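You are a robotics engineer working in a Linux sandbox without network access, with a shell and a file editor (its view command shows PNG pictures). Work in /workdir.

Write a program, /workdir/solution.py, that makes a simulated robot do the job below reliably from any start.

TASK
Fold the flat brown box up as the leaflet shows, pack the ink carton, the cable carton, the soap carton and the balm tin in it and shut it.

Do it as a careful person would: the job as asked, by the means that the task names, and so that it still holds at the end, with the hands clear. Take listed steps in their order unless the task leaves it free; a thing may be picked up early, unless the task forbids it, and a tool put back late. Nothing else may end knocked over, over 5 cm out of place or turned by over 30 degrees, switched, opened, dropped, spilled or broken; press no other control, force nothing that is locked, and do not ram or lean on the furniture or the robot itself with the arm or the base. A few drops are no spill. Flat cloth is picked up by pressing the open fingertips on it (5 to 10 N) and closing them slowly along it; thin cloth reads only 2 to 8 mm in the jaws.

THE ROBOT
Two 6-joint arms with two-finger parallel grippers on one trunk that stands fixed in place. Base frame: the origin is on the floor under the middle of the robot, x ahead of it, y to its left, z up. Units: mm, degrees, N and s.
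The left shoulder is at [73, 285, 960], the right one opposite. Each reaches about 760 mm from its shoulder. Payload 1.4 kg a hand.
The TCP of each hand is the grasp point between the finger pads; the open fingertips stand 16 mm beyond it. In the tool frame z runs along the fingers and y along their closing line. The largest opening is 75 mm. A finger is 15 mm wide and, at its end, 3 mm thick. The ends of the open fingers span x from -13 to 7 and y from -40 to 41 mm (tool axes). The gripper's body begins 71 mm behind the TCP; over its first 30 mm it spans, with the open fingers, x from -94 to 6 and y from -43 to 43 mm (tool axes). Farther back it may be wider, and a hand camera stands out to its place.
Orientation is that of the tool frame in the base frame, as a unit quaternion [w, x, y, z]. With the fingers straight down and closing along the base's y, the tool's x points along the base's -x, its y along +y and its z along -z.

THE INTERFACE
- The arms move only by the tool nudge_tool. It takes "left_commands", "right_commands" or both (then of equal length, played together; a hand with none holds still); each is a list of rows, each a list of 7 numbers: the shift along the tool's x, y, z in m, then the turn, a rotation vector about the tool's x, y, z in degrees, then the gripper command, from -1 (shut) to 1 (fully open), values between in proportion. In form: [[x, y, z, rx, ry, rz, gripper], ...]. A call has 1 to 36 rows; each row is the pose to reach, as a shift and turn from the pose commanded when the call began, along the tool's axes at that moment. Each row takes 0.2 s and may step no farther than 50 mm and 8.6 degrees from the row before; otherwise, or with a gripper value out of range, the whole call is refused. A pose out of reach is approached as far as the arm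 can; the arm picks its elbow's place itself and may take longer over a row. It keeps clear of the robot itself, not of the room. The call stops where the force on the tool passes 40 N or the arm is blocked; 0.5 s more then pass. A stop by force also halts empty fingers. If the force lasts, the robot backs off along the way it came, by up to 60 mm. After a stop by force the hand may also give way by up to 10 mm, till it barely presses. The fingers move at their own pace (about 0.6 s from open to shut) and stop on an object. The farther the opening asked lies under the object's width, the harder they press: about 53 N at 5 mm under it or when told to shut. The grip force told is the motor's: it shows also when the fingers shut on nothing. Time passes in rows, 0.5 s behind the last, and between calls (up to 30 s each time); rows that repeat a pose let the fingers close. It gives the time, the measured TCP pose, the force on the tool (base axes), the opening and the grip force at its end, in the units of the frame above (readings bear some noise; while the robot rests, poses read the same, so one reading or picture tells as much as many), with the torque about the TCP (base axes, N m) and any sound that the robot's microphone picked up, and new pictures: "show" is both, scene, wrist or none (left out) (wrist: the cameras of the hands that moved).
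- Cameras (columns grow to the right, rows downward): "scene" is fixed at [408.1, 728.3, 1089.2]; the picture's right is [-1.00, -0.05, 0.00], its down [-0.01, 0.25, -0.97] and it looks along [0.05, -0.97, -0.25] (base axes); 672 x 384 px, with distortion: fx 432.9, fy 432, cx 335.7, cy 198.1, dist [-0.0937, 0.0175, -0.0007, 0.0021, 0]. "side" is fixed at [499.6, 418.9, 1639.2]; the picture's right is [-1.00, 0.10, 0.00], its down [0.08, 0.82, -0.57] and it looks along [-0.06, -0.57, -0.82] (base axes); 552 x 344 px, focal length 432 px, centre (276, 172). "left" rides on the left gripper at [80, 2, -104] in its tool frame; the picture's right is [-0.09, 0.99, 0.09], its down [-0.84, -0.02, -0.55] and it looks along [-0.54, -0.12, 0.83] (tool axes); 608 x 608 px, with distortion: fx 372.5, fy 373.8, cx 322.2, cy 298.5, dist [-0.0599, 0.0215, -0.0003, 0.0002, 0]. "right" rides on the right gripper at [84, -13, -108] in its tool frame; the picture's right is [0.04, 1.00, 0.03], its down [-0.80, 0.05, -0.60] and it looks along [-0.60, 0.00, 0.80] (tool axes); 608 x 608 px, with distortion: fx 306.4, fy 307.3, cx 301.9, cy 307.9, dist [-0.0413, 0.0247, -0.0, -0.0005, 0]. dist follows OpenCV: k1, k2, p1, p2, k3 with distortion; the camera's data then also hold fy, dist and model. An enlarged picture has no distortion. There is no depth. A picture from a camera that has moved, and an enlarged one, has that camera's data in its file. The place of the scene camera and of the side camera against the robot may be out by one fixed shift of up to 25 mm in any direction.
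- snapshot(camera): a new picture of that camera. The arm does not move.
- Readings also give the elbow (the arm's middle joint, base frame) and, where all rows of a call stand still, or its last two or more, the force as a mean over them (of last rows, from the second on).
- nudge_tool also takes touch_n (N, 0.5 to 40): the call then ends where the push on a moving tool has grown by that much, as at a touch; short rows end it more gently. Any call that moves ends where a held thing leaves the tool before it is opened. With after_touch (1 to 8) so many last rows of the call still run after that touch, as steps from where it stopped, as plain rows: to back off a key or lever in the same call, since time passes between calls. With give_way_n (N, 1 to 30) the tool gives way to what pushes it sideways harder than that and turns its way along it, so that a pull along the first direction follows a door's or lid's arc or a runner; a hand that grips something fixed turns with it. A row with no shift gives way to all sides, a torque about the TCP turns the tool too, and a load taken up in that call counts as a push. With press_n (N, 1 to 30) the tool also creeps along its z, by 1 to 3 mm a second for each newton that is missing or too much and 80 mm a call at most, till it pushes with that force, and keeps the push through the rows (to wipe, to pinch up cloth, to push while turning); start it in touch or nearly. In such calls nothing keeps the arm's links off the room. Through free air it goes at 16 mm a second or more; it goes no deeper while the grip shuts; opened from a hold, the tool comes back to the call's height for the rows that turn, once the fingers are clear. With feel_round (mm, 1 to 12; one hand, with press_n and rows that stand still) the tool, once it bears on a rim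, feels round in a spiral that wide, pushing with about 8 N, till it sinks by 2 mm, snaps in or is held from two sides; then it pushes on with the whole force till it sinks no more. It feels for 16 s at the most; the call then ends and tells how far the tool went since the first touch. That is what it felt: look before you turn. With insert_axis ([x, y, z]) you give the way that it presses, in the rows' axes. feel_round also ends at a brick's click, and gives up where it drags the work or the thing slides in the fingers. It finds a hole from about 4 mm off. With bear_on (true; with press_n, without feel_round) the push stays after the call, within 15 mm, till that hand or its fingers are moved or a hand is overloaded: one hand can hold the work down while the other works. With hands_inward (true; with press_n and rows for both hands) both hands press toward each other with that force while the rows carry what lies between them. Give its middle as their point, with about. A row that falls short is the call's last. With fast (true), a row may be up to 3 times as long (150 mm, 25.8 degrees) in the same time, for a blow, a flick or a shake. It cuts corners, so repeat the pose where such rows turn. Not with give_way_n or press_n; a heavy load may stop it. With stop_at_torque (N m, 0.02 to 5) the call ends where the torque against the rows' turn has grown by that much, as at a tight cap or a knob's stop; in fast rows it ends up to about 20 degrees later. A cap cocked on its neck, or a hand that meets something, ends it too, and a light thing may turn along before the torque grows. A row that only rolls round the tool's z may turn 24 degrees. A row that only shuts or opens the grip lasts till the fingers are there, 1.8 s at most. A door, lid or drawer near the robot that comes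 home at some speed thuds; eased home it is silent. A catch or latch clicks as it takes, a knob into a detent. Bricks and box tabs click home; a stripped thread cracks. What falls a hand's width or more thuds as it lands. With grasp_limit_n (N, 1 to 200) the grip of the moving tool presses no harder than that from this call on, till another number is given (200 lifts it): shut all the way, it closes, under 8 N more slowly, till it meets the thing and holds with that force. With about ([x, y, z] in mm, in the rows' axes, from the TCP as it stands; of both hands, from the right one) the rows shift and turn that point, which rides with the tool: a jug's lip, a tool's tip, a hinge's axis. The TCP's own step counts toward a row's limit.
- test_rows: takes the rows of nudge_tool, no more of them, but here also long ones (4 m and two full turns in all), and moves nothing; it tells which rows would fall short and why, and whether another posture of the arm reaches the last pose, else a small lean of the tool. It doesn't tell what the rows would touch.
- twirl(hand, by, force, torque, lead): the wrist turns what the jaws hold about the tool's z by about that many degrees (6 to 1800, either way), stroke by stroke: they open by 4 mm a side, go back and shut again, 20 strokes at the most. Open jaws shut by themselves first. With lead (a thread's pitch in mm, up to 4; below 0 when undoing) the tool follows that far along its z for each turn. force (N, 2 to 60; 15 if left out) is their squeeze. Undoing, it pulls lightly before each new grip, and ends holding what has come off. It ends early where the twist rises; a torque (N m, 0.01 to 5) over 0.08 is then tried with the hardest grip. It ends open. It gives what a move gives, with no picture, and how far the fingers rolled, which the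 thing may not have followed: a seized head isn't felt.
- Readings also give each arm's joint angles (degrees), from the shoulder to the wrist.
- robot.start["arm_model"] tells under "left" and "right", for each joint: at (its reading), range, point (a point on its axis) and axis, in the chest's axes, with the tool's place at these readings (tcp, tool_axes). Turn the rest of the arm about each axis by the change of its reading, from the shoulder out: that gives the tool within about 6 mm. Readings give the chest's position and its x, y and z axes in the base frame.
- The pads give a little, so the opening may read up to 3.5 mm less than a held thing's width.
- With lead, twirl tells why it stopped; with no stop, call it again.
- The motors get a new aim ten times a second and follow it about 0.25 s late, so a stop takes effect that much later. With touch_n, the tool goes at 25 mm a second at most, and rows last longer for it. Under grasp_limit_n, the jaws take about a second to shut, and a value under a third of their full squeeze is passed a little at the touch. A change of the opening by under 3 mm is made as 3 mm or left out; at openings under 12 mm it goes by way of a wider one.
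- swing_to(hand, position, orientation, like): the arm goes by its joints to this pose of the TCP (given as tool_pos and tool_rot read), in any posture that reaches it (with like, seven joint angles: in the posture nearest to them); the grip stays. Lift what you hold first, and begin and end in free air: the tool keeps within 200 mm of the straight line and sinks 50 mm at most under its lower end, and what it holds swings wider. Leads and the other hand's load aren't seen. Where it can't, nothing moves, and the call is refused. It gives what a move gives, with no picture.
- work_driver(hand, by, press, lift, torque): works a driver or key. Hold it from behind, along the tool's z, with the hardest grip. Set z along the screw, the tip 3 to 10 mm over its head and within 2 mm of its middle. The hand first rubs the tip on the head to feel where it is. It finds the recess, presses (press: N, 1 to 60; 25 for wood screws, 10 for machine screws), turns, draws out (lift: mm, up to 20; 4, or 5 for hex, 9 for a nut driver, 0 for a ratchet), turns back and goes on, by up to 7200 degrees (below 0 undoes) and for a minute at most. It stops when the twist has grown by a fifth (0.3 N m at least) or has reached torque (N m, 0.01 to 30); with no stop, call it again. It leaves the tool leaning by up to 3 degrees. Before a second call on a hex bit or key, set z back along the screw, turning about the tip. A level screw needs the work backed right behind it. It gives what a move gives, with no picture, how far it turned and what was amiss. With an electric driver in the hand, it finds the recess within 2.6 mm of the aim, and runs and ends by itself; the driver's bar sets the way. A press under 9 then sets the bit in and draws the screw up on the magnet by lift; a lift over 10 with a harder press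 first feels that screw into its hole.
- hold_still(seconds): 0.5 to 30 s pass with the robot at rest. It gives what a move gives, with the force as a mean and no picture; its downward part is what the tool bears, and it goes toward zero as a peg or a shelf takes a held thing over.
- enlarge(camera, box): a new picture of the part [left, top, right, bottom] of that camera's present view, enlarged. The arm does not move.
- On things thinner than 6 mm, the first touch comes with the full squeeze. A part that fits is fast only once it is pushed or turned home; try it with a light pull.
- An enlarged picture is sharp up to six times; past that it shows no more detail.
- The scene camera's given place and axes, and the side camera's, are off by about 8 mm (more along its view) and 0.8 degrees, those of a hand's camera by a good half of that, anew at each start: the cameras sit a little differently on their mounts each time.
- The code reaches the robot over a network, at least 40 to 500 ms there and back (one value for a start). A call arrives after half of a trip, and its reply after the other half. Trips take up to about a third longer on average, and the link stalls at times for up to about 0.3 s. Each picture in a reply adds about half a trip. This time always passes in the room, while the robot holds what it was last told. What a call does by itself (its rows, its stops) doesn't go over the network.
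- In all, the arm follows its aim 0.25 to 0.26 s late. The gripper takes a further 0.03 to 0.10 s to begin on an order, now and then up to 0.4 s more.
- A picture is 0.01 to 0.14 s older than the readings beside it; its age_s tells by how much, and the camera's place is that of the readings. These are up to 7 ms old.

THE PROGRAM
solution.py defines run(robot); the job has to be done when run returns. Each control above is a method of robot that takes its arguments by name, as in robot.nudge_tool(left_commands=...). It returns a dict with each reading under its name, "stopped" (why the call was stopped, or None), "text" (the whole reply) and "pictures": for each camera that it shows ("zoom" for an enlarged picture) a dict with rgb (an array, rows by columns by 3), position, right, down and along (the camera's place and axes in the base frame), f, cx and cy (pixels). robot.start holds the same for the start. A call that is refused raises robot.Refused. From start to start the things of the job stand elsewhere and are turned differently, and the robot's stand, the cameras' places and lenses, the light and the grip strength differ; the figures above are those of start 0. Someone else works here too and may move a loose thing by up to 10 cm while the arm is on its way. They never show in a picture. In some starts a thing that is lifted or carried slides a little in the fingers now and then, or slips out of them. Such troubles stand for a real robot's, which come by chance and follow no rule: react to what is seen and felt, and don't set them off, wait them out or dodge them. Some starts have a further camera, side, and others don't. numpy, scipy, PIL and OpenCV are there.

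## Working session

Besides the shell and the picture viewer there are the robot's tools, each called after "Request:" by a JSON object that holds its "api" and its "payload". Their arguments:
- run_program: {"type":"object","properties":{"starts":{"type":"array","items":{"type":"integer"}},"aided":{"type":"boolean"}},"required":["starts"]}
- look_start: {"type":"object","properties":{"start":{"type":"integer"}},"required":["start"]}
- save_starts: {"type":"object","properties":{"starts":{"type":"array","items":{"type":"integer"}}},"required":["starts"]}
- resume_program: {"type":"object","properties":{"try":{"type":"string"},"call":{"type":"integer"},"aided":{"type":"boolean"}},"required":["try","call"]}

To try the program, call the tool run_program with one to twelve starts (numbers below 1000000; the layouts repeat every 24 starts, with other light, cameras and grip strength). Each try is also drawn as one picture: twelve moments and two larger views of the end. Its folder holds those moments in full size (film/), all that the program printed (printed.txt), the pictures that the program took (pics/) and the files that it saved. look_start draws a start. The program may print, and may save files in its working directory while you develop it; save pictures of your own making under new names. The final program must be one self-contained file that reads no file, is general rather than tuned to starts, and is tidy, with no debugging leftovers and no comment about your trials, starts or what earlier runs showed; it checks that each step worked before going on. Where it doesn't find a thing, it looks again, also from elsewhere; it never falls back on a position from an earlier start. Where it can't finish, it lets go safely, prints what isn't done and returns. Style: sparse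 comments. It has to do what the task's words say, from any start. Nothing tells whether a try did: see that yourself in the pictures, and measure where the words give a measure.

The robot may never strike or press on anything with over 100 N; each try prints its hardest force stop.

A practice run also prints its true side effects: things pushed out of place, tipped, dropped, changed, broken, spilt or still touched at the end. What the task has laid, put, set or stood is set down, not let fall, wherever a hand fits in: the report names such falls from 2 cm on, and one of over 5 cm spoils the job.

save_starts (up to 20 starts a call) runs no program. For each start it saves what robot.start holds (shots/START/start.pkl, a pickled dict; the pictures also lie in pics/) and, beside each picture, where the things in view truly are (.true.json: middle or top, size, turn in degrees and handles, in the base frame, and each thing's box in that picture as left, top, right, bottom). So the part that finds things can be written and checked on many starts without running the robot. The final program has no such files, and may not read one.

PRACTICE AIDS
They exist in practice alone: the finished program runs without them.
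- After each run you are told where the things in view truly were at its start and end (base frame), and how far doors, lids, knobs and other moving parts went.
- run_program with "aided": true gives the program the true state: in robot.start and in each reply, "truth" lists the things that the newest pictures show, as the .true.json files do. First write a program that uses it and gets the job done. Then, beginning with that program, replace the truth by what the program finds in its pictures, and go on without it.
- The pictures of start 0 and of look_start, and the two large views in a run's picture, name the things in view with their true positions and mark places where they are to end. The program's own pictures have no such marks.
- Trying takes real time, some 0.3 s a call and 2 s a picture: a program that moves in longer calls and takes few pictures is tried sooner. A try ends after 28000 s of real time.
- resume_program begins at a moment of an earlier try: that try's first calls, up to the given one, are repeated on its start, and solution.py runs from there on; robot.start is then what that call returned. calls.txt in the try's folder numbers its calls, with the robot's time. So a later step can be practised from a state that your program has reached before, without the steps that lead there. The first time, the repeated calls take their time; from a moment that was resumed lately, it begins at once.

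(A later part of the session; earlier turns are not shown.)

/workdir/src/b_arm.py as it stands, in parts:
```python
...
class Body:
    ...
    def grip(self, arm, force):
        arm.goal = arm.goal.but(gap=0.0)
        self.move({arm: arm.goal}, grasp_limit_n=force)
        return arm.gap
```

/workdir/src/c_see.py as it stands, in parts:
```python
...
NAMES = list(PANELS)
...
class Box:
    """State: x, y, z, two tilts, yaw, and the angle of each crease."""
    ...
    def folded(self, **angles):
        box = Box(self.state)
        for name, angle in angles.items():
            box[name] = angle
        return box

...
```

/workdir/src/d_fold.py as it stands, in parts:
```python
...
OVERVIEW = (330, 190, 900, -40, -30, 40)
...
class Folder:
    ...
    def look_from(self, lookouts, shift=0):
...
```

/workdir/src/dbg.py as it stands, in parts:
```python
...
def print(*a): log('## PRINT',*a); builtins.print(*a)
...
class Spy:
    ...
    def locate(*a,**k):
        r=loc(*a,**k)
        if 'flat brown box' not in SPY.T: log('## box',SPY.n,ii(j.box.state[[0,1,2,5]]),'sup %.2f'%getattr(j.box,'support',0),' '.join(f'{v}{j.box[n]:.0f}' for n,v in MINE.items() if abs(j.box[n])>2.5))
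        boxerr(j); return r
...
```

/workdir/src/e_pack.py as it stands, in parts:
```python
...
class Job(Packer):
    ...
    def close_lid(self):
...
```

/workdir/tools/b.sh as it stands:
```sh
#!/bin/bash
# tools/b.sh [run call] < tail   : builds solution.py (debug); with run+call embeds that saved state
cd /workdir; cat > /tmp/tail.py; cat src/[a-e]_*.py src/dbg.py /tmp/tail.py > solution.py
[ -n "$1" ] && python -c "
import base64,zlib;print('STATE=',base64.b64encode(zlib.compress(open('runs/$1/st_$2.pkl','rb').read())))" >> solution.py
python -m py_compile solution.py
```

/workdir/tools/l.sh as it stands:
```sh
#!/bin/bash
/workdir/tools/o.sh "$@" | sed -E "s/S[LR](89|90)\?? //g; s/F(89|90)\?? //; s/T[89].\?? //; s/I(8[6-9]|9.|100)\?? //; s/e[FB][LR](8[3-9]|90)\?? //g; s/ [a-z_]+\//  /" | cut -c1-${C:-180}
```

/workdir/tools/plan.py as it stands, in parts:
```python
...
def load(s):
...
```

```bash
cd /workdir && cat src/e_pack.py src/dbg.py
```

```text
# ---------------------------------------------------------------- moving the goods

SQUEEZE = 10


def wire(parts):
    """Points along the lines between the corners of each part."""
    t = np.linspace(0, 1, 8)[:, None]
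    return np.vstack([a + t * (b - a) for part in parts for a, b in itertools.combinations(part, 2)])


class Grasp:
    """A way to take a good across its width: spin from the arm's outward line, fingers tipped and rolled."""

    def __init__(self, arm, tilt, roll, room):
        self.arm, self.tilt, self.roll, self.room = arm, tilt, roll, room

    def bearing(self, p):
        return atan(p[1] + 300 * self.arm.side, p[0] - 60)

    def spins(self, good):
        spins = np.arange(-90, 91, 30) if good.round else wrap(good.yaw + vec(-90, 90) - self.bearing(good.p))
        return spins[abs(spins) < 125]

    def pose(self, good, spin):
        heading = turn(Z * (self.bearing(good.p) + spin))
        tip = vec(6 * sin(self.tilt), 0, 3 + 4 * abs(sin(self.tilt)) + 17 * abs(sin(self.roll)))
        return Pose(good.p + heading @ tip, heading @ turn(X * self.roll) @ turn(-Y * self.tilt) @ aim(-Z, Y),
                    min(OPEN, good.width + self.room))

    def strain(self, pose, rise):
        margin = min(self.arm.margin(pose), self.arm.margin(pose.but(rise * Z)),
                     self.arm.margin(pose.but(-80 * pose.R[:, 2])))
        return np.inf if margin < 3 else 4 * max(0, 12 - margin)


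class Packer(Folder):
    def rest(self, arm):
        return Pose((270, -340 * arm.side, 930), aim(-Z, Y), 40)

    def heights(self, without):
        """How high things stand in each cell of the table."""
        table = self.table
        heights = 70.0 * table.taken
        for good in self.goods.values():
            if good.name != without:
                heights = np.maximum(heights, table.fill(good.outline()) * (good.p[2] - self.box.p[2] + GOOD_HEIGHT))
        edges = self.box.place(EDGE, OWNER)
        np.maximum.at(heights, table.index(edges), edges[:, 2] - self.box.p[2])
        return cv2.dilate(heights, disc(7)) + self.box.p[2]

    def grasps(self, good):
        """The ways to take a good, the easiest first."""
        heights, found = self.heights(good.name), []
        for room in (22, 12):
            parts = hand_parts(Pose((0, 0, 0), np.eye(3), min(OPEN, good.width + room)))
            fingers, bulk = wire(parts[:2]), wire(parts[2:])
            for arm, tilt, roll in itertools.product(self.body.arms, (20, 10, 30, 40, 0, -10), (0, -8, 8, -15, 15)):
                grasp = Grasp(arm, tilt, roll, room)
                for spin in grasp.spins(good):
                    pose = grasp.pose(good, spin)
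                    cost = grasp.strain(pose, 35) + abs(tilt - 17) + 3 * abs(roll) + abs(spin) / 8 + 2 * (22 - room)
                    if cost < np.inf:
                        points = pose.p + np.vstack([fingers @ pose.R.T + 3 * Z, bulk @ pose.R.T - 12 * Z])
                        if (points[:, 2] > heights[self.table.index(points)]).all():
                            found.append((cost + good.p[1] * arm.side / 20, grasp, spin))
        return sorted(found, key=lambda option: option[0])

    def reach(self, arm, pose):
        """Brings one hand to `pose` from above and the other out of its way."""
        other = self.other(arm)
        self.rise(*self.body.arms)
        self.body.travel({arm: self.above(arm, pose), other: self.rest(other)})
        self.move({arm: pose}, rest=1)

    def spot(self, name, views, z, around, radius):
        low, high = np.min(around, axis=0) - radius, np.max(around, axis=0) + radius
        good = Plan(views, z + GOOD_HEIGHT, (low[0], high[0]), (low[1], high[1])).find(name, self.table)
        if good:
            self.goods[name] = good
        return good

    def search(self, name, *around):
        """Looks for a good that is not where it was."""
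        views = []
        for lookouts in (LOOKOUTS[:2], LOOKOUTS[4:6]):
            views += self.look_from(lookouts)
            if self.spot(name, views, self.box.p[2], around, 200):
                return
        raise Failed(f"the {name} was not found")

    def pull(self, good):
        """Slides a good that cannot be gripped to a freer place nearer a shoulder, under the open fingertips."""
        heights, options = self.heights(good.name) - self.box.p[2], []
        heights += 3 * self.table.fill(*self.box.outlines())
        for arm, angle, length in itertools.product(self.body.arms, range(0, 360, 15), (40, 80, 120)):
            shift = length * vec(cos(angle), sin(angle), 0)
            end = Good(good.name, good.p + shift, good.yaw, good.scale * 1.3)
            R = turn(Z * Grasp(arm, 0, 0, 0).bearing(good.p)) @ aim(-Z, Y)
            start = arm.stretch(Pose(good.p + GOOD_HEIGHT * Z - 8 * unit(shift), R, 14), 30)
            way = self.table.fill(*[good.outline() + t * shift for t in (0.3, 0.6)], end.outline())
            if min(arm.margin(start), arm.margin(start.but(shift))) > 2 and self.table.inset(end.p) > 22:
                far = abs(norm(end.p[:2] - (60, -300 * arm.side)) - 400)
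                options.append(((way * heights).sum() / 8 + far, arm, start, shift))
        if not options:
            raise Failed(f"the {good.name} is out of reach")
        _, arm, start, shift = min(options, key=lambda option: option[0])
        self.reach(arm, start.but(30 * Z))
        self.move({arm: [start.but(push=-6 * Z), start.but(shift, push=2 * unit(shift) - 6 * Z)]}, 50)
        self.move({arm: [arm.now, arm.now.but(30 * Z)]})
        self.search(good.name, good.p)

    def route(self, good, places):
        """The easiest grasp with which a good can be set down at one of the (cost, good) places."""
        best = (np.inf, None)
        for cost, grasp, spin in self.grasps(good):
            for extra, place in places:
                if cost + extra >= best[0]:
                    break
                for end in grasp.spins(place) if not place.round else [wrap(place.yaw - 90 - grasp.bearing(place.p), 180)]:
                    total = cost + extra + grasp.strain(grasp.pose(place, end), 65) + max(0, abs(end) - 60) * 3
                    if total < best[0]:
                        best = total, (grasp, spin, place, end)
        return best[1]

    def carry(self, good, grasp, spin, place, end):
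        """Carries the gripped good low over the table, and just over the walls where it meets the box."""
        arm, floor, path = grasp.arm, self.box.p[2], []
        for t in np.linspace(0, 1, 13):
            p = good.p + t * (place.p - good.p)
            x, y, _ = abs((p - self.box.p) @ self.box.R)
            p[2] = floor + (66 if self.box["front"] > 45 and x < 200 and y < 170 else 32)
            path.append(grasp.pose(Good(good.name, p, 0), spin + t * (end - spin)).but(gap=0))
        self.move({arm: path}, 120, carrying=True)
        if arm.gap < good.width - 10:
            raise Failed("left the tool")
        self.move({arm: grasp.pose(place, end).but(gap=0)}, 60, carrying=True)

    def shift(self, name, places):
        """One try at taking a good to one of `places`; tells where it was set down, if it was."""
        good = self.goods[name]
        route = self.route(good, places)
        if not route:
            return self.pull(good)
        grasp, spin, place, end = route
        arm, pose = grasp.arm, grasp.pose(good, spin)
        self.reach(arm, pose.but(-80 * pose.R[:, 2], gap=OPEN))
        for height in (28, 0):
            seen = self.spot(name, self.body.look(arm), good.p[2], [good.p], 120)
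            if not seen:
                return self.search(name, good.p)
            turned = 0 if good.round else wrap(seen.yaw - good.yaw, 180)
            if norm(seen.p - good.p) > 15 or abs(turned) > 12:
                return None
            pose = grasp.pose(seen, spin + turned + grasp.bearing(good.p) - grasp.bearing(seen.p))
            self.move({arm: pose.but(height * Z, gap=OPEN) if height else [pose.but(22 * Z), pose.but(push=-2 * Z)]}, 80)
        try:
            if abs(self.body.grip(arm, SQUEEZE) - good.width) > 10:
                raise Failed("left the tool")
            self.carry(seen, grasp, spin, place, end)
        except Failed as trouble:
            if "left the tool" not in str(trouble):
                raise
            self.move({arm: arm.goal.but(gap=pose.gap)}, rest=1)
            self.move({arm: arm.goal.but(30 * Z)}, grasp_limit_n=200)
            return self.search(name, good.p, arm.now.p)
        self.move({arm: arm.goal.but(gap=arm.gap + 10)}, 200, rest=1)
        self.move({arm: [arm.goal.but(50 * Z), arm.goal.but(50 * Z - 40 * arm.goal.R[:, 2], gap=OPEN)]}, 100, rest=1,
                  grasp_limit_n=200)
        if not self.spot(name, self.body.look(arm), place.p[2], [place.p], 120):
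            self.search(name, good.p, place.p)
        return place

    def spaces(self, good, zone):
        """Free places for a good outside `zone`, and after them places where the other hand can take it on."""
        table, found = self.table, []
        things = np.uint8(self.heights(good.name) > self.box.p[2] + 8)
        free, outside = (cv2.distanceTransform(1 - mask, cv2.DIST_L2, 3) * CELL for mask in (things, zone))
        for p in grid((280, 520), (-420, 560), self.box.p[2], 20).reshape(-1, 3):
            place = Good(good.name, p, 90, good.scale)
            points = np.vstack([wire([place.outline()[::1 + 2 * good.round]]), p + (0, 35, 0), p - (0, 35, 0)])
            room, gap = free[table.index(points)].min(), outside[table.index(place.outline())].min()
            if room > 14 and table.inset(place.outline()).min() > 2:
                cost = norm(p - good.p) / 10 + abs(p[0] - 380) / 8 + max(0, 40 - room) + max(0, 50 - table.inset(p))
                if gap > 8:
                    found.append((cost + max(0, 25 - gap), place))
                elif abs(p[1]) < 50 and abs(good.p[1]) > 70:
                    found.append((cost + 200, Good(good.name, p + CARD * Z, 90, good.scale)))
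        return sorted(found, key=lambda option: option[0])

    def clear_for(self, target):
        """Moves aside the goods that lie where the blank will slide and the hands will work."""
        swept = [outline for t in np.linspace(0, 1, 25) for outline in self.box.towards(target, t).outlines()]
        hands = target.p + block((-178, 178), (-200, 215), [0])[[0, 1, 3, 2]] @ target.R.T
        zone = cv2.dilate(self.table.fill(*swept), disc(30)) | self.table.fill(hands)
        for _ in range(16):
            inside = [good for good in self.goods.values() if (self.table.fill(good.outline()) & zone).any()]
            if not inside:
                return
            good = max(inside, key=lambda good: good.p[1] - good.p[0])
            self.shift(good.name, self.spaces(good, zone))
        raise Failed("the goods could not be cleared away from the flat box")

    def packed(self, name):
        x, y, _ = ((self.goods[name].outline() - self.box.p) @ self.box.R).T
        return abs(x).max() < 83 and y.min() > -52 and y.max() < 67

    def pack(self):
        """Two stacks, clear of where the lid's wings and flap come down."""
        side = 1 if self.goods["cable carton"].p[1] < self.goods["ink carton"].p[1] else -1
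        for name, x, level in (("cable carton", 38, 0), ("ink carton", -38, 0), ("soap carton", -38, 1), ("balm tin", 38, 1)):
            for _ in range(7):
                p = self.box.p + self.box.R @ (x * side, 5, CARD + level * GOOD_HEIGHT)
                self.shift(name, [(0, Good(name, p, self.box.state[5], self.goods[name].scale))])
                if self.packed(name):
                    break
            else:
                raise Failed(f"the {name} could not be packed")


# ---------------------------------------------------------------- the job

class Job(Packer):
    def awkward(self, box):
        """How badly the flat blank lies for folding: out of reach, against things, or a prised edge at the table's edge."""
        x, y, _, _, _, yaw = box.state[:6]
        cost = 2 * max(0, 391 - x) + max(0, x - 420) / 3 + max(0, abs(y) - 24) / 3 + 3 * max(0, abs(wrap(yaw + 90)) - 2)
        for spot in ((146.5, 0, 0), (20, -171, 0)):
            cost += 2 * max(0, 12 - abs(self.table.inset(box.p + box.R @ spot) - 5))
        return cost + cv2.dilate(self.table.taken, disc(24))[self.table.index(box.place(EDGE, OWNER))].sum()

    def workplace(self):
        spots = grid((384, 440), (-52, 53), self.box.p[2], 4)
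        costs = np.array([[self.awkward(Box((*p, 0, 0, -90))) + norm(p - self.box.p) / 50 for p in row] for row in spots])
        return Box((*spots.reshape(-1, 3)[cv2.blur(costs, (5, 5)).argmin()], 0, 0, -90))

    def take_stock(self):
        views = self.survey()
        self.table, self.goods = Table(views, self.box), {}
        for name in GOODS:
            whole = [(300, -360, 0), (600, 420, 0)]
            if not self.spot(name, views, self.box.p[2], whole, 200):
                self.search(name, *whole)
        self.table.forget(self.box.outlines() + [good.outline() for good in self.goods.values()])

    def lay_out(self):
        target = self.workplace()
        for count in range(14):
            self.clear_for(target)
            if self.awkward(self.box) < self.awkward(target) + 3 + count and norm(self.box.p - target.p) < 12:
                return self.survey()
            self.drag(target)
        raise Failed("the flat box could not be laid straight")

    def make_tray(self):
        left, right = self.body.arms
        for arm in (right, left):
            self.attempt(self.fold_side, arm)
        for end, arm in itertools.product((-1, 1), (left, right)):
            self.attempt(self.fold_ear, arm, end)
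        for step in (self.tip_forward, self.raise_front, self.roll_front):
            self.attempt(step, right)

    def open_lid(self):
        left, right = self.body.arms
        self.hold(left)
        normal, offset = self.table.edges[0]
        self.box.state[[0, 1, 5]] = np.clip(offset / normal[0] + 80, 345, 365), np.clip(self.box.p[1], -20, 20), -90
        self.move({left: self.handle(self.box, left)}, 60)
        self.raise_lid(right)
        self.let_go(left)
        self.locate("back", "lid")

    def close_lid(self):
        left, right = self.body.arms
        self.locate()
        self.hold(left)
        self.stand_lid(right)
        self.let_go(left)
        self.take_wing(left)
        self.fold_wing(right, 0)
        self.move({right: [self.astride(self.box, right, x, y, 75) for x, y in ((64, -10), (92, -15), (150, -15))]}, 80)
        self.take_wing(right)
        self.fold_wing(left, HEM)
        self.leave_wing(right)
        self.fold_flap(right)
        self.lower_lid(left)
        self.shut(right)
        self.locate("lid")


# ---------------------------------------------------------------- DEBUG
import builtins, pickle, sys, traceback, time, base64, zlib
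np.set_printoptions(precision=1,suppress=True,linewidth=220)
def log(*a): builtins.print(*a,file=open('out.txt','a'))
def print(*a): log('## PRINT',*a); builtins.print(*a)
SHORT={'left side':'SL','right side':'SR','left front ear':'eFL','right front ear':'eFR','left back ear':'eBL','right back ear':'eBR','front wall':'F','wall top':'T','inner wall':'I','back wall':'B','lid':'L','lid flap':'fl','left lid wing':'wL','right lid wing':'wR'}
MINE={('side',-1):'SL',('side',1):'SR',('ear',-1,-1):'eFL',('ear',1,-1):'eFR',('ear',-1,1):'eBL',('ear',1,1):'eBR','front':'F','top':'T','inner':'I','back':'B','lid':'L','flap':'fl',('wing',-1):'wL',('wing',1):'wR'}
def ii(v): return ','.join(str(int(round(x))) for x in v)
def freeze(o,top=False):
    if isinstance(o,Arm) and not top: return ('@arm',o.side)
    if type(o).__name__=='View': return ('@obj','View',{k:freeze(v) for k,v in vars(o).items() if k not in('raw','hidden','votes')})
    if hasattr(o,'__dict__') and type(o).__name__ in globals(): return ('@obj',type(o).__name__,{k:freeze(v) for k,v in vars(o).items()})
    if isinstance(o,list): return [freeze(x) for x in o]
    if isinstance(o,dict): return {k:freeze(v) for k,v in o.items()}
    return o
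def thaw(o,b):
    if isinstance(o,tuple) and o and isinstance(o[0],str) and o[0]=='@arm': return b.arms[o[1]>0]
    if isinstance(o,tuple) and o and isinstance(o[0],str) and o[0]=='@obj':
        x=object.__new__(globals()[o[1]]); vars(x).update(thaw(o[2],b)); return x
    if isinstance(o,list): return [thaw(x,b) for x in o]
    if isinstance(o,dict): return {k:thaw(v,b) for k,v in o.items()}
    return o
class Spy:
    def __init__(s,r,n=0): s.r=r; s.start=r.start; s.Refused=r.Refused; s.n=n; s.T={}; s.job=None; s.upd(r.start); s.t=0; s.keep(r.start,'start')
    def upd(s,r):
        s.fresh={t['name'].replace('flat brown box ',''):t for t in r.get('truth',[])}; s.T.update(s.fresh)
    def keep(s,r,tag):
        e={a:b for a,b in r.items() if a!='pictures'}; e['pictures']={a:{c:d for c,d in b.items() if c!='rgb'} for a,b in r.get('pictures',{}).items()}; e['n']=s.n; e['tag']=tag
        if s.job and e['pictures']: e['state']=s.state()
        pickle.dump(e,open('log.pkl','ab'))
    def state(s):
        j=s.job; return dict(n=s.n,arms=[freeze(a,True)[2] for a in j.body.arms],job={k:freeze(v) for k,v in vars(j).items() if k!='body' and not callable(v)})
    def truth(s,all=False):
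        b=s.T.get('flat brown box')
        return (ii([*b['centre'],b['yaw'],b['tilt']]) if b else '')+' '+' '.join(f"{v}{s.T[n]['now']:.0f}"+'?'*(n not in s.fresh) for n,v in SHORT.items() if n in (s.T if all else s.fresh) and abs(s.T[n]['now'])>1.5)
    def mark(s,name):
        pickle.dump(s.state(),open(f'st_{s.n}.pkl','wb')); log('##',s.n,f'{s.t:.0f}s',name,'|',s.truth(True))
    def __getattr__(s,name):
        def f(**k):
            r=getattr(s.r,name)(**k); s.n+=1; s.upd(r); s.t=r.get('t',s.t)
            st=[f.name for f in traceback.extract_stack() if f.filename.endswith('solution.py')]; tag='/'.join([x for x in st if x not in('run','f','move','play','main','<genexpr>','<lambda>','w','go','debug','<listcomp>')][-2:])
            o=[]
            if 'left_tool_pos' in r and s.job:
                for a in s.job.body.arms:
                    a.read(r)
                    if a.name+'_commands' in k or k.get('hand')==a.name:
                        B=s.job.box; R,p=(B.R,B.p) if B else (np.eye(3),0)
                        o+=[a.name[0].upper(),ii(R.T@(a.now.p-p)),'d',ii(R.T@(a.now.p-a.goal.p)),'f',ii(R.T@a.load),'g%.0f'%a.gap]
            if o: log(s.n,tag,*o,'|',s.truth())
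            for l in r['text'].split('\n'):
                if 'left_tool_pos' in r and not l.startswith(('t:','left_','right_','chest','left joints','right joints','stops so','picture')) and 'mean' not in l[:40]: log('## >',s.n,tag,l.replace('out of reach, approached as far as the arm can','OOR')[:130])
            s.keep(r,tag)
            return r
        return f
STATE=None; SPY=None
def debug(robot,go,marked=()):
    global SPY
    st=STATE and pickle.loads(zlib.decompress(base64.b64decode(STATE)))
    SPY=Spy(robot,st['n'] if st else 0)
    if 'left_tool_pos' not in SPY.start: SPY.start=SPY.hold_still(seconds=0.5)
    b=Body(SPY); j=SPY.job=Job(b)
    if st:
        for a,d in zip(b.arms,st['arms']): vars(a).update(thaw(d,b))
        vars(j).update(thaw(st['job'],b))
    def wrapped(name):
        fn=getattr(j,name)
        def w(*a,**k):
            r=fn(*a,**k); SPY.mark(name+'('+','.join(str(getattr(x,'name',x))[:12] for x in a if isinstance(x,(int,float,str)) or hasattr(x,'name'))+')'+(f'={r}' if isinstance(r,(bool,np.bool_)) else '')); return r
        setattr(j,name,w)
    for name in marked: wrapped(name)
    try: go(j,b,*b.arms)
    except Exception: log('## EXC',traceback.format_exc().strip().split('\n')[-1],[(f.name,f.lineno) for f in traceback.extract_tb(sys.exc_info()[2])][1:]); builtins.print('exception')
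    SPY.mark('end')
def boxerr(j):
    t=SPY.T.get('flat brown box')
    if t:
        e=np.r_[j.box.p-[*t['centre'][:2],t['foot_top_z'][0]],wrap(j.box.state[5]-t['yaw'])]
        if not hasattr(j,'e0'): j.e0=e
        log('## box',ii(j.box.state[[0,1,2,5]]),'err',e-j.e0,'sup %.2f'%getattr(j.box,'support',0),' '.join(f'{v}{j.box[n]:.0f}/{SPY.T[k]["now"]:.0f}' for n,v in MINE.items() for k in SPY.fresh if SHORT.get(k)==v and abs(j.box[n]-SPY.T[k]['now'])>5))
def cheat(j):
    t=SPY.T['flat brown box']; j.box.state[[0,1,5]]=np.r_[t['centre'][:2],t['yaw']]+j.e0[[0,1,3]]
def cheat2(j):
    cheat(j); inv={v:n for n,v in SHORT.items()}
    for n,v in MINE.items():
        if inv[v] in SPY.T: j.box[n]=SPY.T[inv[v]]['now']
def goodlog(j,name):
    t=SPY.T.get(name); g=j.goods[name]; b=SPY.T['flat brown box']
    if t: log('## good',name,ii(g.p),'err',ii([*(g.p-[*t['centre'][:2],t['foot_top_z'][0]]-j.e0[:3]),wrap(g.yaw-t['yaw']-j.e0[3],180)*(not g.round)]),'tilt',t.get('tilt'),'?'*(name not in SPY.fresh),'inbox',ii(turn(-Z*b['yaw'])@(vec(*t['centre'])-b['centre'])))
def watch(j):
    loc,sh,sv,rt=j.locate,j.shift,j.survey,j.retreat
    def survey():
        r=sv(); vars(j).pop('e0',0); boxerr(j); return r
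    def retreat(*a,**k): log('## MISS',SPY.n,repr(sys.exc_info()[1])); return rt(*a,**k)
    j.survey,j.retreat=survey,retreat
    def locate(*a,**k):
        r=loc(*a,**k)
        if 'flat brown box' not in SPY.T: log('## box',SPY.n,ii(j.box.state[[0,1,2,5]]),'sup %.2f'%getattr(j.box,'support',0),' '.join(f'{v}{j.box[n]:.0f}' for n,v in MINE.items() if abs(j.box[n])>2.5))
        boxerr(j); return r
    def shift(name,places):
        r=sh(name,places)
        if 'flat brown box' in SPY.T: goodlog(j,name)
        else: log('## good',name,ii(j.goods[name].p))
        return r
    j.locate,j.shift=locate,shift
MARKS=['take_stock','shift','pull','search','locate','lay_out','tip_forward','fold_side','fold_ear','raise_front','roll_front','raise_lid','fold_wing','fold_flap','lower_lid','shut']
```

```bash
cd /workdir && sed -n 1,140p src/c_see.py; cat tools/dry.py; cat /tmp/t.py; cat tools/ed.py tools/o.sh
```

```text
# ---------------------------------------------------------------- the box
# Its frame: origin under the middle of the base, x along the front wall to the right, y towards the lid.

def mirrored(*half):
    return [*half, *[(-x, y) for x, y in half[::-1]]]


def make_panels():
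    """Name: parent, a point on the crease, the way in which the panel leaves it, outline."""
    panels = {
        "base": (None, (0, 0), Y, mirrored((96.5, -66.5), (96.5, 66.7))),
        "front": ("base", (0, -66.5), -Y, mirrored((97.3, -116.5), (97.3, -72), (96, -66.5))),
        "top": ("front", (0, -116.5), -Y, mirrored((93.2, -123.3), (93.5, -116.5))),
        "inner": ("top", (0, -123.3), -Y, mirrored((36.5, -170.9), (39, -174), (68.5, -174), (71, -170.9),
                                                   (90.7, -170.9), (93.2, -123.3))),
        "back": ("base", (0, 66.7), Y, mirrored((96.4, 66.7), (96.4, 116.8))),
        "lid": ("back", (0, 116.8), Y, mirrored((93, 116.8), (93, 240))),
        "flap": ("lid", (0, 240), Y, mirrored((88, 240), (76.2, 281.5))),
    }
    for s in (-1, 1):
        def outline(points, end=1):
            return [(s * x, end * y) for x, y in points][::s * end]

        panels["side", s] = ("base", (96.5 * s, 0), s * X,
                             outline([(96.5, -63.3), (146.5, -63.3), (146.5, 63.3), (96.5, 63.3)]))
        panels["wing", s] = ("lid", (92 * s, 0), s * X, outline(
            [(92, 123.3), (104, 128), (117, 140), (128, 157), (134.5, 170), (134.5, 218), (92, 234.6)]))
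        for end in (-1, 1):
            panels["ear", s, end] = (("side", s), (0, 63.3 * end), end * Y, outline(
                [(99.6, 63.3), (144.5, 63.3), (144.5, 102.4), (134.5, 122.4), (99.6, 122.4)], end))
    return panels


def dotted(outline, step=3):
    """Points along an outline, and the outward direction at each."""
    points, outward = [], []
    for p, q in zip(outline, outline[1:] + outline[:1]):
        p, q = vec(*p, 0), vec(*q, 0)
        count = int(norm(q - p) / step) + 1
        points += [p + (q - p) * (k + 0.5) / count for k in range(count)]
        outward += [np.cross(unit(q - p), Z)] * count
    return np.array(points), np.array(outward)


CARD = 3.0
CENTRE = vec(0, 45, 0)
PANELS = make_panels()
NAMES = list(PANELS)
SLOTS = [[(x, -57), (x + 36.5, -57), (x + 36.5, -61.7), (x, -61.7)] for x in (35, -71.5)]
LOOPS = [dotted(outline) for outline in [PANELS["base"][3], *SLOTS, *[PANELS[name][3] for name in NAMES[1:]]]]
EDGE, OUTWARD = (np.vstack(part) for part in zip(*LOOPS))
LOOP = np.repeat(range(len(LOOPS)), [len(points) for points, _ in LOOPS])
OWNER = np.maximum(LOOP - len(SLOTS), 0)


class Box:
    """State: x, y, z, two tilts, yaw, and the angle of each crease."""

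    def __init__(self, state):
        self.state = np.r_[state, np.zeros(5 + len(NAMES) - len(state))]

    def __getitem__(self, name):
        return self.state[5 + NAMES.index(name)]

    def __setitem__(self, name, angle):
        self.state[5 + NAMES.index(name)] = angle

    @property
    def p(self):
        return self.state[:3]

    @property
    def R(self):
        return turn((*self.state[3:5], 0)) @ turn(Z * self.state[5])

    def at(self, p, R, gap=0.0, push=(0, 0, 0), point=(0, 0, 0)):
        """The pose that brings `point` (tool axes, from between the fingertips) to p in the box's frame."""
        return Pose(self.p + self.R @ (vec(*p) - R @ point), self.R @ R, gap, self.R @ push)

    def on_lid(self, p, R, gap=0.0, push=(0, 0, 0), point=(0, 0, 0)):
        """As `at`, but from the lid's crease, in axes that are the box's while the lid is upright."""
        tip = turn(X * (self["back"] + self["lid"] - 90))
        return self.at(self.spot("lid", 0, 116.8) + tip @ p, tip @ R, gap, tip @ push, point)

    def towards(self, other, t):
        """Part of the way to another place, turning about the blank's centre of weight."""
        box = Box(self.state)
        box.state[5] += t * wrap(other.state[5] - self.state[5])
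        box.state[:3] = (1 - t) * (self.p + self.R @ CENTRE) + t * (other.p + other.R @ CENTRE) - box.R @ CENTRE
        return box

    def folded(self, **angles):
        box = Box(self.state)
        for name, angle in angles.items():
            box[name] = angle
        return box

    def tipped(self, angle):
        """Tipped forward over the foot of the front wall."""
        box = Box(self.state)
        box.state[3:5] = angle * self.R[:2, 0]
        box.state[:3] += (self.R - box.R) @ (0, -68, 0)
        return box

    def frames(self):
        frames = {"base": (self.R, self.p)}
        for name, angle in zip(NAMES[1:], self.state[6:]):
            parent, crease, way, _ = PANELS[name]
            (R, p), crease = frames[parent], vec(*crease, CARD / 2)
            folded = R @ turn((way[1] * angle, -way[0] * angle, 0))
            frames[name] = folded, p + (R - folded) @ crease
        return frames

    def spot(self, name, x, y, z=CARD / 2):
        """Where a point of the flat blank has got to, in the box's frame."""
        R, p = self.frames()[name]
        return self.R.T @ (p + R @ (x, y, z) - self.p)

    def outlines(self):
        return [np.pad(PANELS[name][3], ((0, 0), (0, 1))) @ R.T + p for name, (R, p) in self.frames().items()]

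    def place(self, points, owners):
        R, p = map(np.array, zip(*self.frames().values()))
        return np.einsum("nij,nj->ni", R[owners], points) + p[owners]


# ---------------------------------------------------------------- cameras

def arm_parts(arm):
    frames = links(arm.side, arm.q + arm.offsets)
    joints = [p + arm.base for p, _ in frames[1:5]] + [frames[4][0] + arm.base - 55 * frames[3][1][:, 0]]
    cube = block(*[(-36, 36)] * 3)
    return hand_parts(arm.now) + [np.vstack([a + cube, b + cube]) for a, b in zip(joints, joints[1:])]


class View:
    """A picture from a hand's camera."""

    def __init__(self, picture, arm, other):
        self.arm, self.q, self.raw = arm, arm.q + arm.slack, picture["rgb"]
"""offline dry run: j,b,l,r=dry(cx,cy); call steps; prints per call min joint margin, arm-arm clearance, near panels"""
import sys; sys.path.insert(0,'/workdir/tools')
from k import *
from scipy.optimize import nnls
PN=['fA','fB','body','motor','cam','upper','fore','wrist','j5']
def dist(A,B):
    c=A.mean(0); d=norm(c-B.mean(0))-norm(A-c,axis=1).max()-norm(B-B.mean(0),axis=1).max()
    if d>60: return d
    M=np.vstack([np.c_[(A-c).T,-(B-c).T],np.r_[np.ones(len(A)),np.zeros(len(B))]*1e4,np.r_[np.zeros(len(A)),np.ones(len(B))]*1e4])
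    try: return nnls(M,vec(0,0,0,1e4,1e4),maxiter=500)[1]
    except Exception: return 0
def parts(arm,pose):
    q,g,sl=arm.q,arm.gap,arm.slack; arm.q,arm.gap,arm.slack=arm.joints(pose),pose.gap,0*sl; P=arm_parts(arm); arm.q,arm.gap,arm.slack=q,g,sl; return P
def clear(j,poses):
    P=[parts(a,p) for a,p in zip(j.body.arms,poses)]
    d=min((dist(A,B),PN[i]+'-'+PN[k]) for i,A in enumerate(P[0]) for k,B in enumerate(P[1])); near={}
    for a,Q in zip('LR',P):
        for n,O in zip(NAMES,j.box.outlines()):
            if n=='base': continue
            for i in (0,1,2,3,4,7,8):
                e=dist(Q[i],O)
                if e<8: near[a+PN[i][0]+':'+MINE[n]]=min(e,near.get(a+PN[i][0]+':'+MINE[n],99))
        h=min(q[:,2].min() for q in Q[2:])-j.box.p[2]
        if h<28: near[a+':table']=h
    return d,near
class Fake:
    Refused=Exception
    def __init__(s,j): s.j=j; s.seen={}; s.n=0; s.t=0; s.quiet=False; s.worst=[99,999]
    def swing_to(s,**k): raise s.Refused
    def nudge_tool(s,**k):
        b=s.j.body; n=len(next(iter(s.seen.values()))); s.n+=1; s.t+=n*.2+.8; D=(999,''); N={}; M={}
        for i in range(n):
            ps=[s.seen[a][i] if a in s.seen else a.goal for a in b.arms]
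            if i%2==0 or i==n-1:
                d,near=clear(s.j,ps); D=min(D,d)
                for key,v in near.items(): N[key]=min(v,N.get(key,99))
            for a in s.seen:
                m=a.margin(s.seen[a][i]); q=a.joints(s.seen[a][i]); w=np.minimum(q-LOW,HIGH-q); w[2]=(q[2]-22)/2
                M[a.name[0]]=min(M.get(a.name[0],(999,)),(round(m),'J%d'%(w.argmin()+1) if w.min()<m+.01 else 'plat'))
        tag='/'.join([f.name for f in traceback.extract_stack() if f.name not in('<module>','move','play','nudge_tool')][-2:])
        s.worst=[min(s.worst[0],*[m[0] for m in M.values()]),min(s.worst[1],round(D[0]))]
        if not s.quiet: print(s.n,tag,*[f'{a}:{m[0]}{m[1]}' for a,m in M.items()],f'gap {D[0]:.0f} {D[1]}'*(D[0]<45).__index__() if 0 else (f'gap {D[0]:.0f} {D[1]}' if D[0]<45 else ''),' '.join(f'{a}={v:.0f}' for a,v in N.items()))
        s.seen={}; out=dict(stopped=None,text='click',t=s.t)
        for a in b.arms:
            q=a.joints(a.goal); p,R=links(a.side,q)[5]; x,y,z,w=Rotation.from_matrix(R).as_quat()
            out.update({a.name+'_tool_pos':p,a.name+'_tool_rot':[w,x,y,z],a.name+'_joint angles':np.insert(q,2,0),a.name+'_finger_gap':max(a.goal.gap,2.5),a.name+'_wrist_force':[0,0,0]})
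        return out
_rows=Arm.rows
def dry(cx,cy=0,yaw=-90,z=741,**angles):
    j,b,l,r=mk(cx,cy,yaw,z); F=b.robot=Fake(j)
    def rows(a,poses): F.seen[a]=poses; return _rows(a,poses)
    Arm.rows=rows
    for n,v in MINE.items():
        for k,x in angles.items():
            if v==k or (k in('S','e','w') and v[0]==k): j.box[n]=x
    j.touch=lambda arm,pose:(b.move({arm:pose},30),0)[1]
    for a in b.arms: a.goal=j.aside(a); a.q=a.joints(a.goal); a.commanded=links(a.side,a.q)[5]
    return j,b,l,r
def record(j,arm,fn):
    """poses of arm during fn"""
    F=j.body.robot; out=[]; nt=F.nudge_tool; q=F.quiet; F.quiet=True
    def f(**k): out.extend(F.seen.get(arm,[])); return nt(**k)
    F.nudge_tool=f; fn(); del F.nudge_tool; F.quiet=q
    keep=[out[0]]
    for p in out:
        if norm(p.p-keep[-1].p)>15 or norm(turn_vector(p.R.T@keep[-1].R))>12: keep.append(p)
    return keep
import sys; sys.path.insert(0,'/workdir/tools')
from plan import *
cx,cy=map(float,sys.argv[1:3])
j,b,l,r=load(2); j.box=Box((cx,cy,735,0,0,-90)); b.robot.quiet=False; b.look=lambda *a:[]
j.locate=lambda *a:j.look_from([OVERVIEW],np.clip(j.box.p - (400, 0, 0), (-30, -60, 0), (40, 60, 0)))
j.pinch=lambda a,f,*k:b.grip(a,f)
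j.make_tray(); 
if len(sys.argv)>3: j.open_lid(); j.close_lid()
print(b.robot.t)
def sub(f,*pairs):
    f='/workdir/src/'+f+'.py'; s=open(f).read()
    for a,b in zip(pairs[::2],pairs[1::2]):
        if isinstance(a,tuple):
            i=s.index(a[0]); k=s.index(a[1],i) if a[1] else len(s); s=s[:i]+b+s[k:]
        else:
            assert s.count(a)==1,(f,a,s.count(a)); s=s.replace(a,b)
    open(f,'w').write(s)
#!/bin/bash
# o.sh [pattern] [tail] [run prefix]: lines of out.txt of the latest call's runs
cd /workdir; date +%H:%M; p=${3:-$(ls runs|sort -V|tail -1|cut -d_ -f1)_*}
for d in $(ls -d runs/$p|sort -V); do echo "=== $d"; grep -E "${1:-.}" $d/out.txt | tail -n ${2:-100} | cut -c1-${W:-400}; done
```

```bash
cd /workdir && tools/b.sh < tools/full.txt && cat > /tmp/t2.py <<'E'
import sys; sys.path.insert(0,'/workdir/tools')
from plan import *
cx,cy=map(float,sys.argv[1:3])
j,b,l,r=load(2); j.box=Box((cx,cy,735,0,0,-90)); b.look=lambda *a:[]
for n in NAMES[1:]: j.box[n]=90
j.box=j.box.folded(back=44,lid=10,flap=0); j.box['wing',1]=j.box['wing',-1]=0
j.locate=lambda *a:j.look_from([OVERVIEW],np.clip(j.box.p - (400, 0, 0), (-30, -60, 0), (40, 60, 0)))
j.pinch=lambda a,f,*k:b.grip(a,f)
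j.locate(); b.robot.quiet=False
j.close_lid()
print(b.robot.t)
E
python /tmp/t2.py 350 0; cat tools/k.py; ls runs | tail -12
```

```text
2 look_from/travel l:40J5 r:40J5  
3 hold/hop l:34plat  
4 hold/grip l:34plat  Lf:F=0 Lf:T=0 Lf:I=0 Lf:eFL=0
5 stand_lid/hop r:30J3  Lf:F=0 Lf:T=0 Lf:I=0 Lf:eFL=0
6 close_lid/stand_lid r:31J3  Lf:F=0 Lf:T=0 Lf:I=0 Lf:eFL=0 Rf:wR=0
7 <lambda>/grip r:42J3  Lf:F=0 Lf:T=0 Lf:I=0 Lf:eFL=0 Rf:wR=0
8 close_lid/let_go l:34plat  Lf:F=4 Lf:T=5 Lf:I=4 Lf:eFL=7 Rf:wR=0
9 let_go/hop l:32J6  Rf:wR=0
10 take_wing/hop l:26J4  Rf:wR=0
11 close_lid/take_wing l:38J3  Rf:wR=0 Lf:wL=2
12 <lambda>/grip l:40J3  Lf:wL=0 Rf:wR=0
13 close_lid/fold_wing r:41plat  Lf:wL=0 Rf:wR=0 Rf:fl=4
14 close_lid/fold_wing r:41plat  Lf:wL=0 Rf:fl=6
15 fold_wing/leave_wing r:37plat  Lf:wL=0
16 close_lid/fold_wing r:20J5  Lf:wL=0
17 close_lid/fold_wing r:20J5 l:40J3  Lf:wL=0 Rf:wR=0 Rf:L=2 Rf:fl=2
18 close_lid/fold_wing r:23J5  Lf:wL=0 Rf:L=0 Rf:fl=0 Rf:wR=0
19 close_lid r:20J5  Lf:wL=0 Rf:L=5 Rf:fl=5 Rf:wR=0
20 take_wing/hop r:20J5  Lf:wL=0
21 close_lid/take_wing r:49plat  Lf:wL=0 Rf:wR=2
22 <lambda>/grip r:50plat  Lf:wL=0 Rf:wR=0
23 close_lid/fold_wing l:41plat gap 0 j5-j5 Lf:wL=0 Rf:wR=0 Lf:fl=4
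24 close_lid/fold_wing l:41plat gap 9 j5-j5 Lf:fl=6 Rf:wR=0
25 fold_wing/leave_wing l:37plat  Rf:wR=0
26 close_lid/fold_wing l:20J5  Rf:wR=0
27 close_lid/fold_wing l:20J5 r:50plat  Rf:wR=0 Lf:wL=0 Lf:L=2 Lf:fl=2
28 close_lid/fold_wing l:23J5  Lf:L=1 Lf:fl=1 Lf:wL=0 Rf:wR=0
29 close_lid/leave_wing r:49plat  Lf:L=1 Lf:fl=1 Lf:wL=0
30 fold_flap/hop r:25J4  Lf:L=1 Lf:fl=1 Lf:wL=0
31 close_lid/fold_flap r:27J3  Lf:L=1 Lf:fl=1 Lf:wL=0 Rf:fl=0
32 <lambda>/grip r:30J3  Lf:L=1 Lf:fl=1 Lf:wL=0 Rf:fl=0
33 fold_flap/twist r:16J4 l:18J5  Lf:L=0 Lf:fl=0 Lf:wL=0 Rf:fl=0 Rf:L=0 Rb:wR=6
34 fold_flap/twist r:29J4 l:19J5  Rf:L=0 Rf:fl=0 Lf:L=0 Lf:fl=0 Lf:wL=0
35 close_lid/fold_flap r:35plat  Lf:L=1 Lf:fl=1 Lf:wL=0 Rf:fl=4
36 close_lid/lower_lid r:13J4  Lf:L=1 Lf:fl=0 Lf:wL=0
37 close_lid/lower_lid l:24J5  Lf:L=0 Lf:fl=0 Lf:wL=0
38 close_lid/lower_lid l:25plat  Lf:L=0 Lf:fl=0 Lf:wL=0
39 close_lid/lower_lid l:6J4  Lf:L=0 Lf:fl=0 Lf:wL=0
40 close_lid/lower_lid r:17J4  Lf:L=1 Lf:fl=0 Lf:wL=0
41 close_lid/lower_lid r:33J3  Lf:L=1 Lf:fl=0 Lf:wL=0 Rf:L=0 Rf:fl=0
42 close_lid/lower_lid l:2J4  Lf:L=5 Lf:fl=4 Lf:wL=0 Rf:L=0 Rf:fl=0 Lf:SL=5
43 close_lid/shut r:37J3 l:16plat  Rf:L=0 Rf:fl=0
44 close_lid/shut l:29J3 gap 34 body-fB Rf:L=0 Rf:fl=0 Lf:B=0 Lf:L=0
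45 close_lid/shut r:46J3 l:33J3 gap 37 body-fB Lf:B=0 Lf:L=0 Rf:L=0 Rf:fl=0
46 close_lid/shut r:43plat  Lf:B=0 Lf:L=0 Rf:L=0 Rf:fl=0
47 close_lid/shut r:38plat  Lf:B=0 Lf:L=0 Rf:L=0 Rf:fl=0 Rf:T=5 Rf:I=5 Rb:fl=4
48 close_lid/shut r:38plat l:33J3 gap 36 body-body Lf:B=0 Lf:L=0 Rf:T=4 Rf:I=4 Rf:L=0 Rf:fl=0 Rb:fl=4 Rb:L=7
49 close_lid/shut r:45J3 gap 35 body-j5 Lf:B=0 Lf:L=0 Rf:L=0 Rb:L=0 Rf:fl=0 Rb:fl=0 Rc:L=1 Rc:fl=3 Rc:wR=4 Rf:F=7 Rf:T=7
50 close_lid/shut r:46J3 l:30J3 gap 39 body-j5 Lf:B=7 Lf:L=7 Rf:F=7 Rf:T=7 Rf:L=0 Rb:L=0 Rc:L=1 Rf:fl=0 Rb:fl=0 Rc:fl=3 Rc:wR=4
51 close_lid/shut r:45J3  Rf:L=0 Rb:L=0 Rc:L=6 Rf:fl=0 Rb:fl=0
52 look_from/rise l:23J3 r:40J3 gap 33 body-j5 
53 look_from/travel l:25J3 r:40J3 gap 29 body-j5 
158.20000000000002
import sys; sys.path.insert(0,'tools')
from rp import *
def mk(cx,cy,yaw,z=741):
    R=Replay.__new__(Replay); R.start=pickle.load(open('shots/19/start.pkl','rb')); b=Body(R); j=Job(b); j.box=Box((cx,cy,z,0,0,yaw)); return j,b,b.left,b.right
def survey(run):
    """job after the survey (state 24), its views, truth moved into the program's frame"""
    L=entries(run); st=pickle.load(open(rundir(run)+'/st_24.pkl','rb')); R=Replay(run); b=Body(R); j=Job(b); V=[]
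    for a,d in zip(b.arms,st['arms']): vars(a).update(thaw(d,b))
    vars(j).update(thaw(st['job'],b)); T={}
    for e in L:
        if e['n']>24: break
        T.update(truth(e))
        if 'state' in e:
            for a,d in zip(b.arms,e['state']['arms']): vars(a).update({k:d[k] for k in('q','slack','reading','gap')})
            V+=[View(rgb(e)['pictures'][a.name],a,b.other(a)) for a in b.arms if a.name in e['pictures']]
    t=T['flat brown box']; c=vec(*t['centre'][:2],t['foot_top_z'][0]); dy=j.box.state[5]-t['yaw']
    for k,t in T.items():
        if 'centre' in t: t['p']=j.box.p+turn(Z*dy)@(t['centre']-c); t['a']=t.get('yaw',0)+dy
    return j,V,T
049_start5
049_start8
050_start8
051_start8
052_start0
052_start10
052_start2
052_start3
052_start5
052_start8
053_start5
054_start5
```

```bash
cd /workdir && C=200 tools/l.sh '.' 45 047_*; C=200 tools/l.sh '^3(1[2-9]|[2-9].) ' 70 053_start5
```

```text
12:52
===  047_start19
157 lower_lid R 118,6,209 d 2,0,-1 f 0,0,1 g52 | 343,17,743,-89,0 B72 L17 fl55 wL172 wR100
158 lower_lid L -69,17,93 d 0,-4,-3 f -1,0,0 g5 | 337,16,746,-90,2 B90 L47 fl55 wL172 wR100
159 lower_lid R -3,-22,172 d 1,1,1 f -2,-1,-4 g52 | 338,17,746,-90,2 B90 L47 fl55 wL172 wR100
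160 lower_lid R -1,-22,121 d 3,1,1 f -1,-1,-4 g52 | 340,21,742,-90,0 B90 L48 fl58 wL172 wR99
161 lower_lid L -140,12,83 d 0,2,0 f -3,-2,2 g57 | 340,22,742,-90,0 B90 L50 fl58 wL103 wR99
## 161 436s lower_lid(left) | 340,22,742,-90,0 B90 L50 fl58 wL103 wR99
163 shut L -137,99,90 d 0,-1,0 f -1,0,2 g0 R 1,-38,89 d 5,0,-3 f 0,1,-1 g52 | 340,21,742,-90,0 B90 L67 fl58 wL103 wR99
164 shut L 4,74,40 d 0,0,1 f -2,0,2 g0 | 340,21,742,-90,0 B90 L67 fl59 wL103 wR99
165 shut L 0,62,38 d -4,-12,-1 f -1,-5,3 g0 R 6,-26,84 d 11,6,-3 f -1,6,-2 g40 | 330,21,742,-87,0 B86 L73 fl118 wL103 wR99
166  insist L 4,74,40 d 1,0,1 f -1,-1,1 g0 R 7,-31,83 d 11,2,-5 f 1,0,1 g40 | 339,19,743,-88,1 B87 L74 fl92 wL103 wR99
167  insist L 4,74,40 d 1,0,0 f -2,0,3 g0 R 7,-31,83 d 11,1,-5 f 1,-1,1 g40 | 339,19,743,-88,1 B87 L74 fl90 wL103 wR99
168 shut R 6,-33,72 d 11,3,-3 f 0,-1,-1 g41 | 339,19,743,-88,0 B86 L79 fl94 wL103 wR99
169 shut R 5,-36,63 d 10,2,-1 f -3,3,-5 g40 | 339,19,742,-88,0 B87 L83 fl97 wL103 wR99
170 shut L 1,68,39 d -3,-6,-1 f 0,-1,2 g0 R -1,-42,74 d 4,2,-2 f 0,-1,-1 g50 | 329,21,742,-88,0 B86 L82 fl93 wL103 wR99
171 shut R 4,-47,61 d 9,-1,-5 f 1,0,0 g50 | 325,17,742,-88,0 B87 L91 fl89 wL103 wR99
172 shut R 7,-48,52 d 11,-2,-5 f 0,0,-8 g49 | 325,16,742,-88,0 B88 L95 fl84 wL103 wR99
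## 172 462s shut(right) | 325,16,742,-88,0 B88 L95 fl84 wL103 wR99
174  L 4,87,39 d 1,-3,0 f -2,1,4 g0 R 0,-46,55 d 4,0,-2 f -1,0,-1 g50 | 326,20,742,-88,0 B88 L95 fl84 wL103 wR99
175  R -3,-45,61 d 2,1,0 f 0,0,1 g50 | 326,20,743,-88,0 B88 L95 fl84 wL103 wR99
176  R -3,-45,72 d 1,1,0 f 0,0,0 g50 | 326,20,743,-88,0 B88 L95 fl84 wL103 wR99
177 hop L -189,0,89 d 1,0,-1 f 0,0,1 g0 R 190,-1,88 d 0,-1,-2 f 0,0,0 g0 | 326,20,743,-88,0 B88 L95 fl84 wL103 wR99
## 180 493s end | 326,20,743,-88,0 B88 L95 fl84 wL103 wR99
12:52
===  053_start5
313  hop L -56,-64,29 d -1,-1,-1 f -4,-1,7 g44 | 337,3,746,-92,0 B36
314  grip L -56,-63,29 d -1,0,-1 f -6,-2,11 g9 | 335,4,746,-91,0 B36
315  hop R 162,152,127 d 0,-1,0 f 0,0,0 g75 | 335,3,746,-91,0 B36 wR7
316  stand_lid R 119,87,119 d 0,3,-1 f 2,-1,3 g9 | 335,3,746,-91,0 L27 wR7
317  grip R 119,88,120 d 0,5,0 f 1,-1,2 g2 | 335,3,746,-91,0 L27 wR5
318  let_go L -56,-63,28 d -1,0,-2 f -6,-2,11 g41 | 335,3,746,-91,0 L27 wR5
319  hop L -205,-65,75 d 0,-2,0 f 1,1,-2 g41 | 335,3,746,-91,0 B64 L27 wR5
320  hop L -163,85,161 d -1,0,-2 f -2,-1,5 g50 | 335,3,746,-91,0 B64 L27 wR5
321  take_wing L -120,86,118 d -1,1,-2 f 0,0,1 g10 | 335,3,746,-91,0 B64 L27 wR5
322  grip L -120,88,119 d -1,2,-1 f -1,0,1 g2 | 333,3,746,-91,0 B64 L27 wR6
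323  fold_wing L -77,60,117 d 2,-2,-3 f -1,3,-3 g2 | 328,1,746,-91,0 B60 L30 wL118 wR6
324  fold_wing L -104,60,119 d -1,-1,-1 f 1,1,-1 g2 | 328,5,746,-92,0 B60 L30 wL66 wR5
325  fold_wing R 78,61,119 d -1,-1,-1 f 1,1,-1 g2 | 328,7,746,-93,0 B60 L30 wL67 wR118
326  fold_wing R 105,60,119 d 2,-1,-1 f -1,1,-1 g2 | 327,1,746,-91,0 B60 L30 wL65 wR67
327  leave_wing R 119,26,158 d 1,0,-1 f 2,-3,5 g16 | 327,1,746,-91,0 B60 L30 wL65 wR66
328  hop R 59,78,224 d -2,0,-2 f 0,0,2 g60 | 327,1,746,-91,0 B60 L30 wL65 wR66
329  fold_flap R 45,86,183 d 1,2,0 f 0,0,0 g9 | 326,2,746,-92,0 B60 L30 fl2 wL65 wR65
330  grip R 45,85,182 d 1,2,-1 f 0,-1,2 g2 | 327,2,746,-92,0 B60 L30 fl10 wL65 wR65
331  twist L -104,105,112 d -1,-1,-2 f 0,-1,3 g2 R 46,135,151 d 1,0,-3 f 0,1,0 g2 | 330,6,747,-91,1 B38 L29 fl100 wL66 wR65
332  twist L -103,61,119 d -1,0,-1 f 0,0,0 g2 R 46,76,178 d 1,1,0 f 1,-3,2 g2 | 331,2,746,-91,0 B62 L27 fl56 wL66 wR65
333  fold_flap R 62,39,200 d 1,0,-1 f 0,-1,0 g30 | 331,2,746,-91,0 B62 L28 fl55 wL65 wR65
334 close_lid R 190,-1,179 d 0,-1,-1 f 0,1,2 g0 | 331,2,746,-91,0 B62 L28 fl55 wL65 wR65
335  bend_lid L -103,50,87 d 0,-1,0 f 2,8,-4 g2 | 334,3,746,-92,0 B37 L80 fl55 wL66
336  bend_lid L -103,90,112 d 0,7,4 f 0,-3,1 g2 | 350,6,746,-92,0 B48 L41 fl55 wL68 wR65
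337  leave_wing L -119,48,148 d 0,-1,-1 f 0,0,0 g16 | 349,6,746,-92,0 B40 L42 fl55 wL66 wR65
338  travel L -189,-37,154 d 0,-1,-1 f 1,1,-1 g0 R 191,-23,154 d 0,1,-1 f 0,0,0 g0 | 349,6,746,-92,0 wL66 wR65
```

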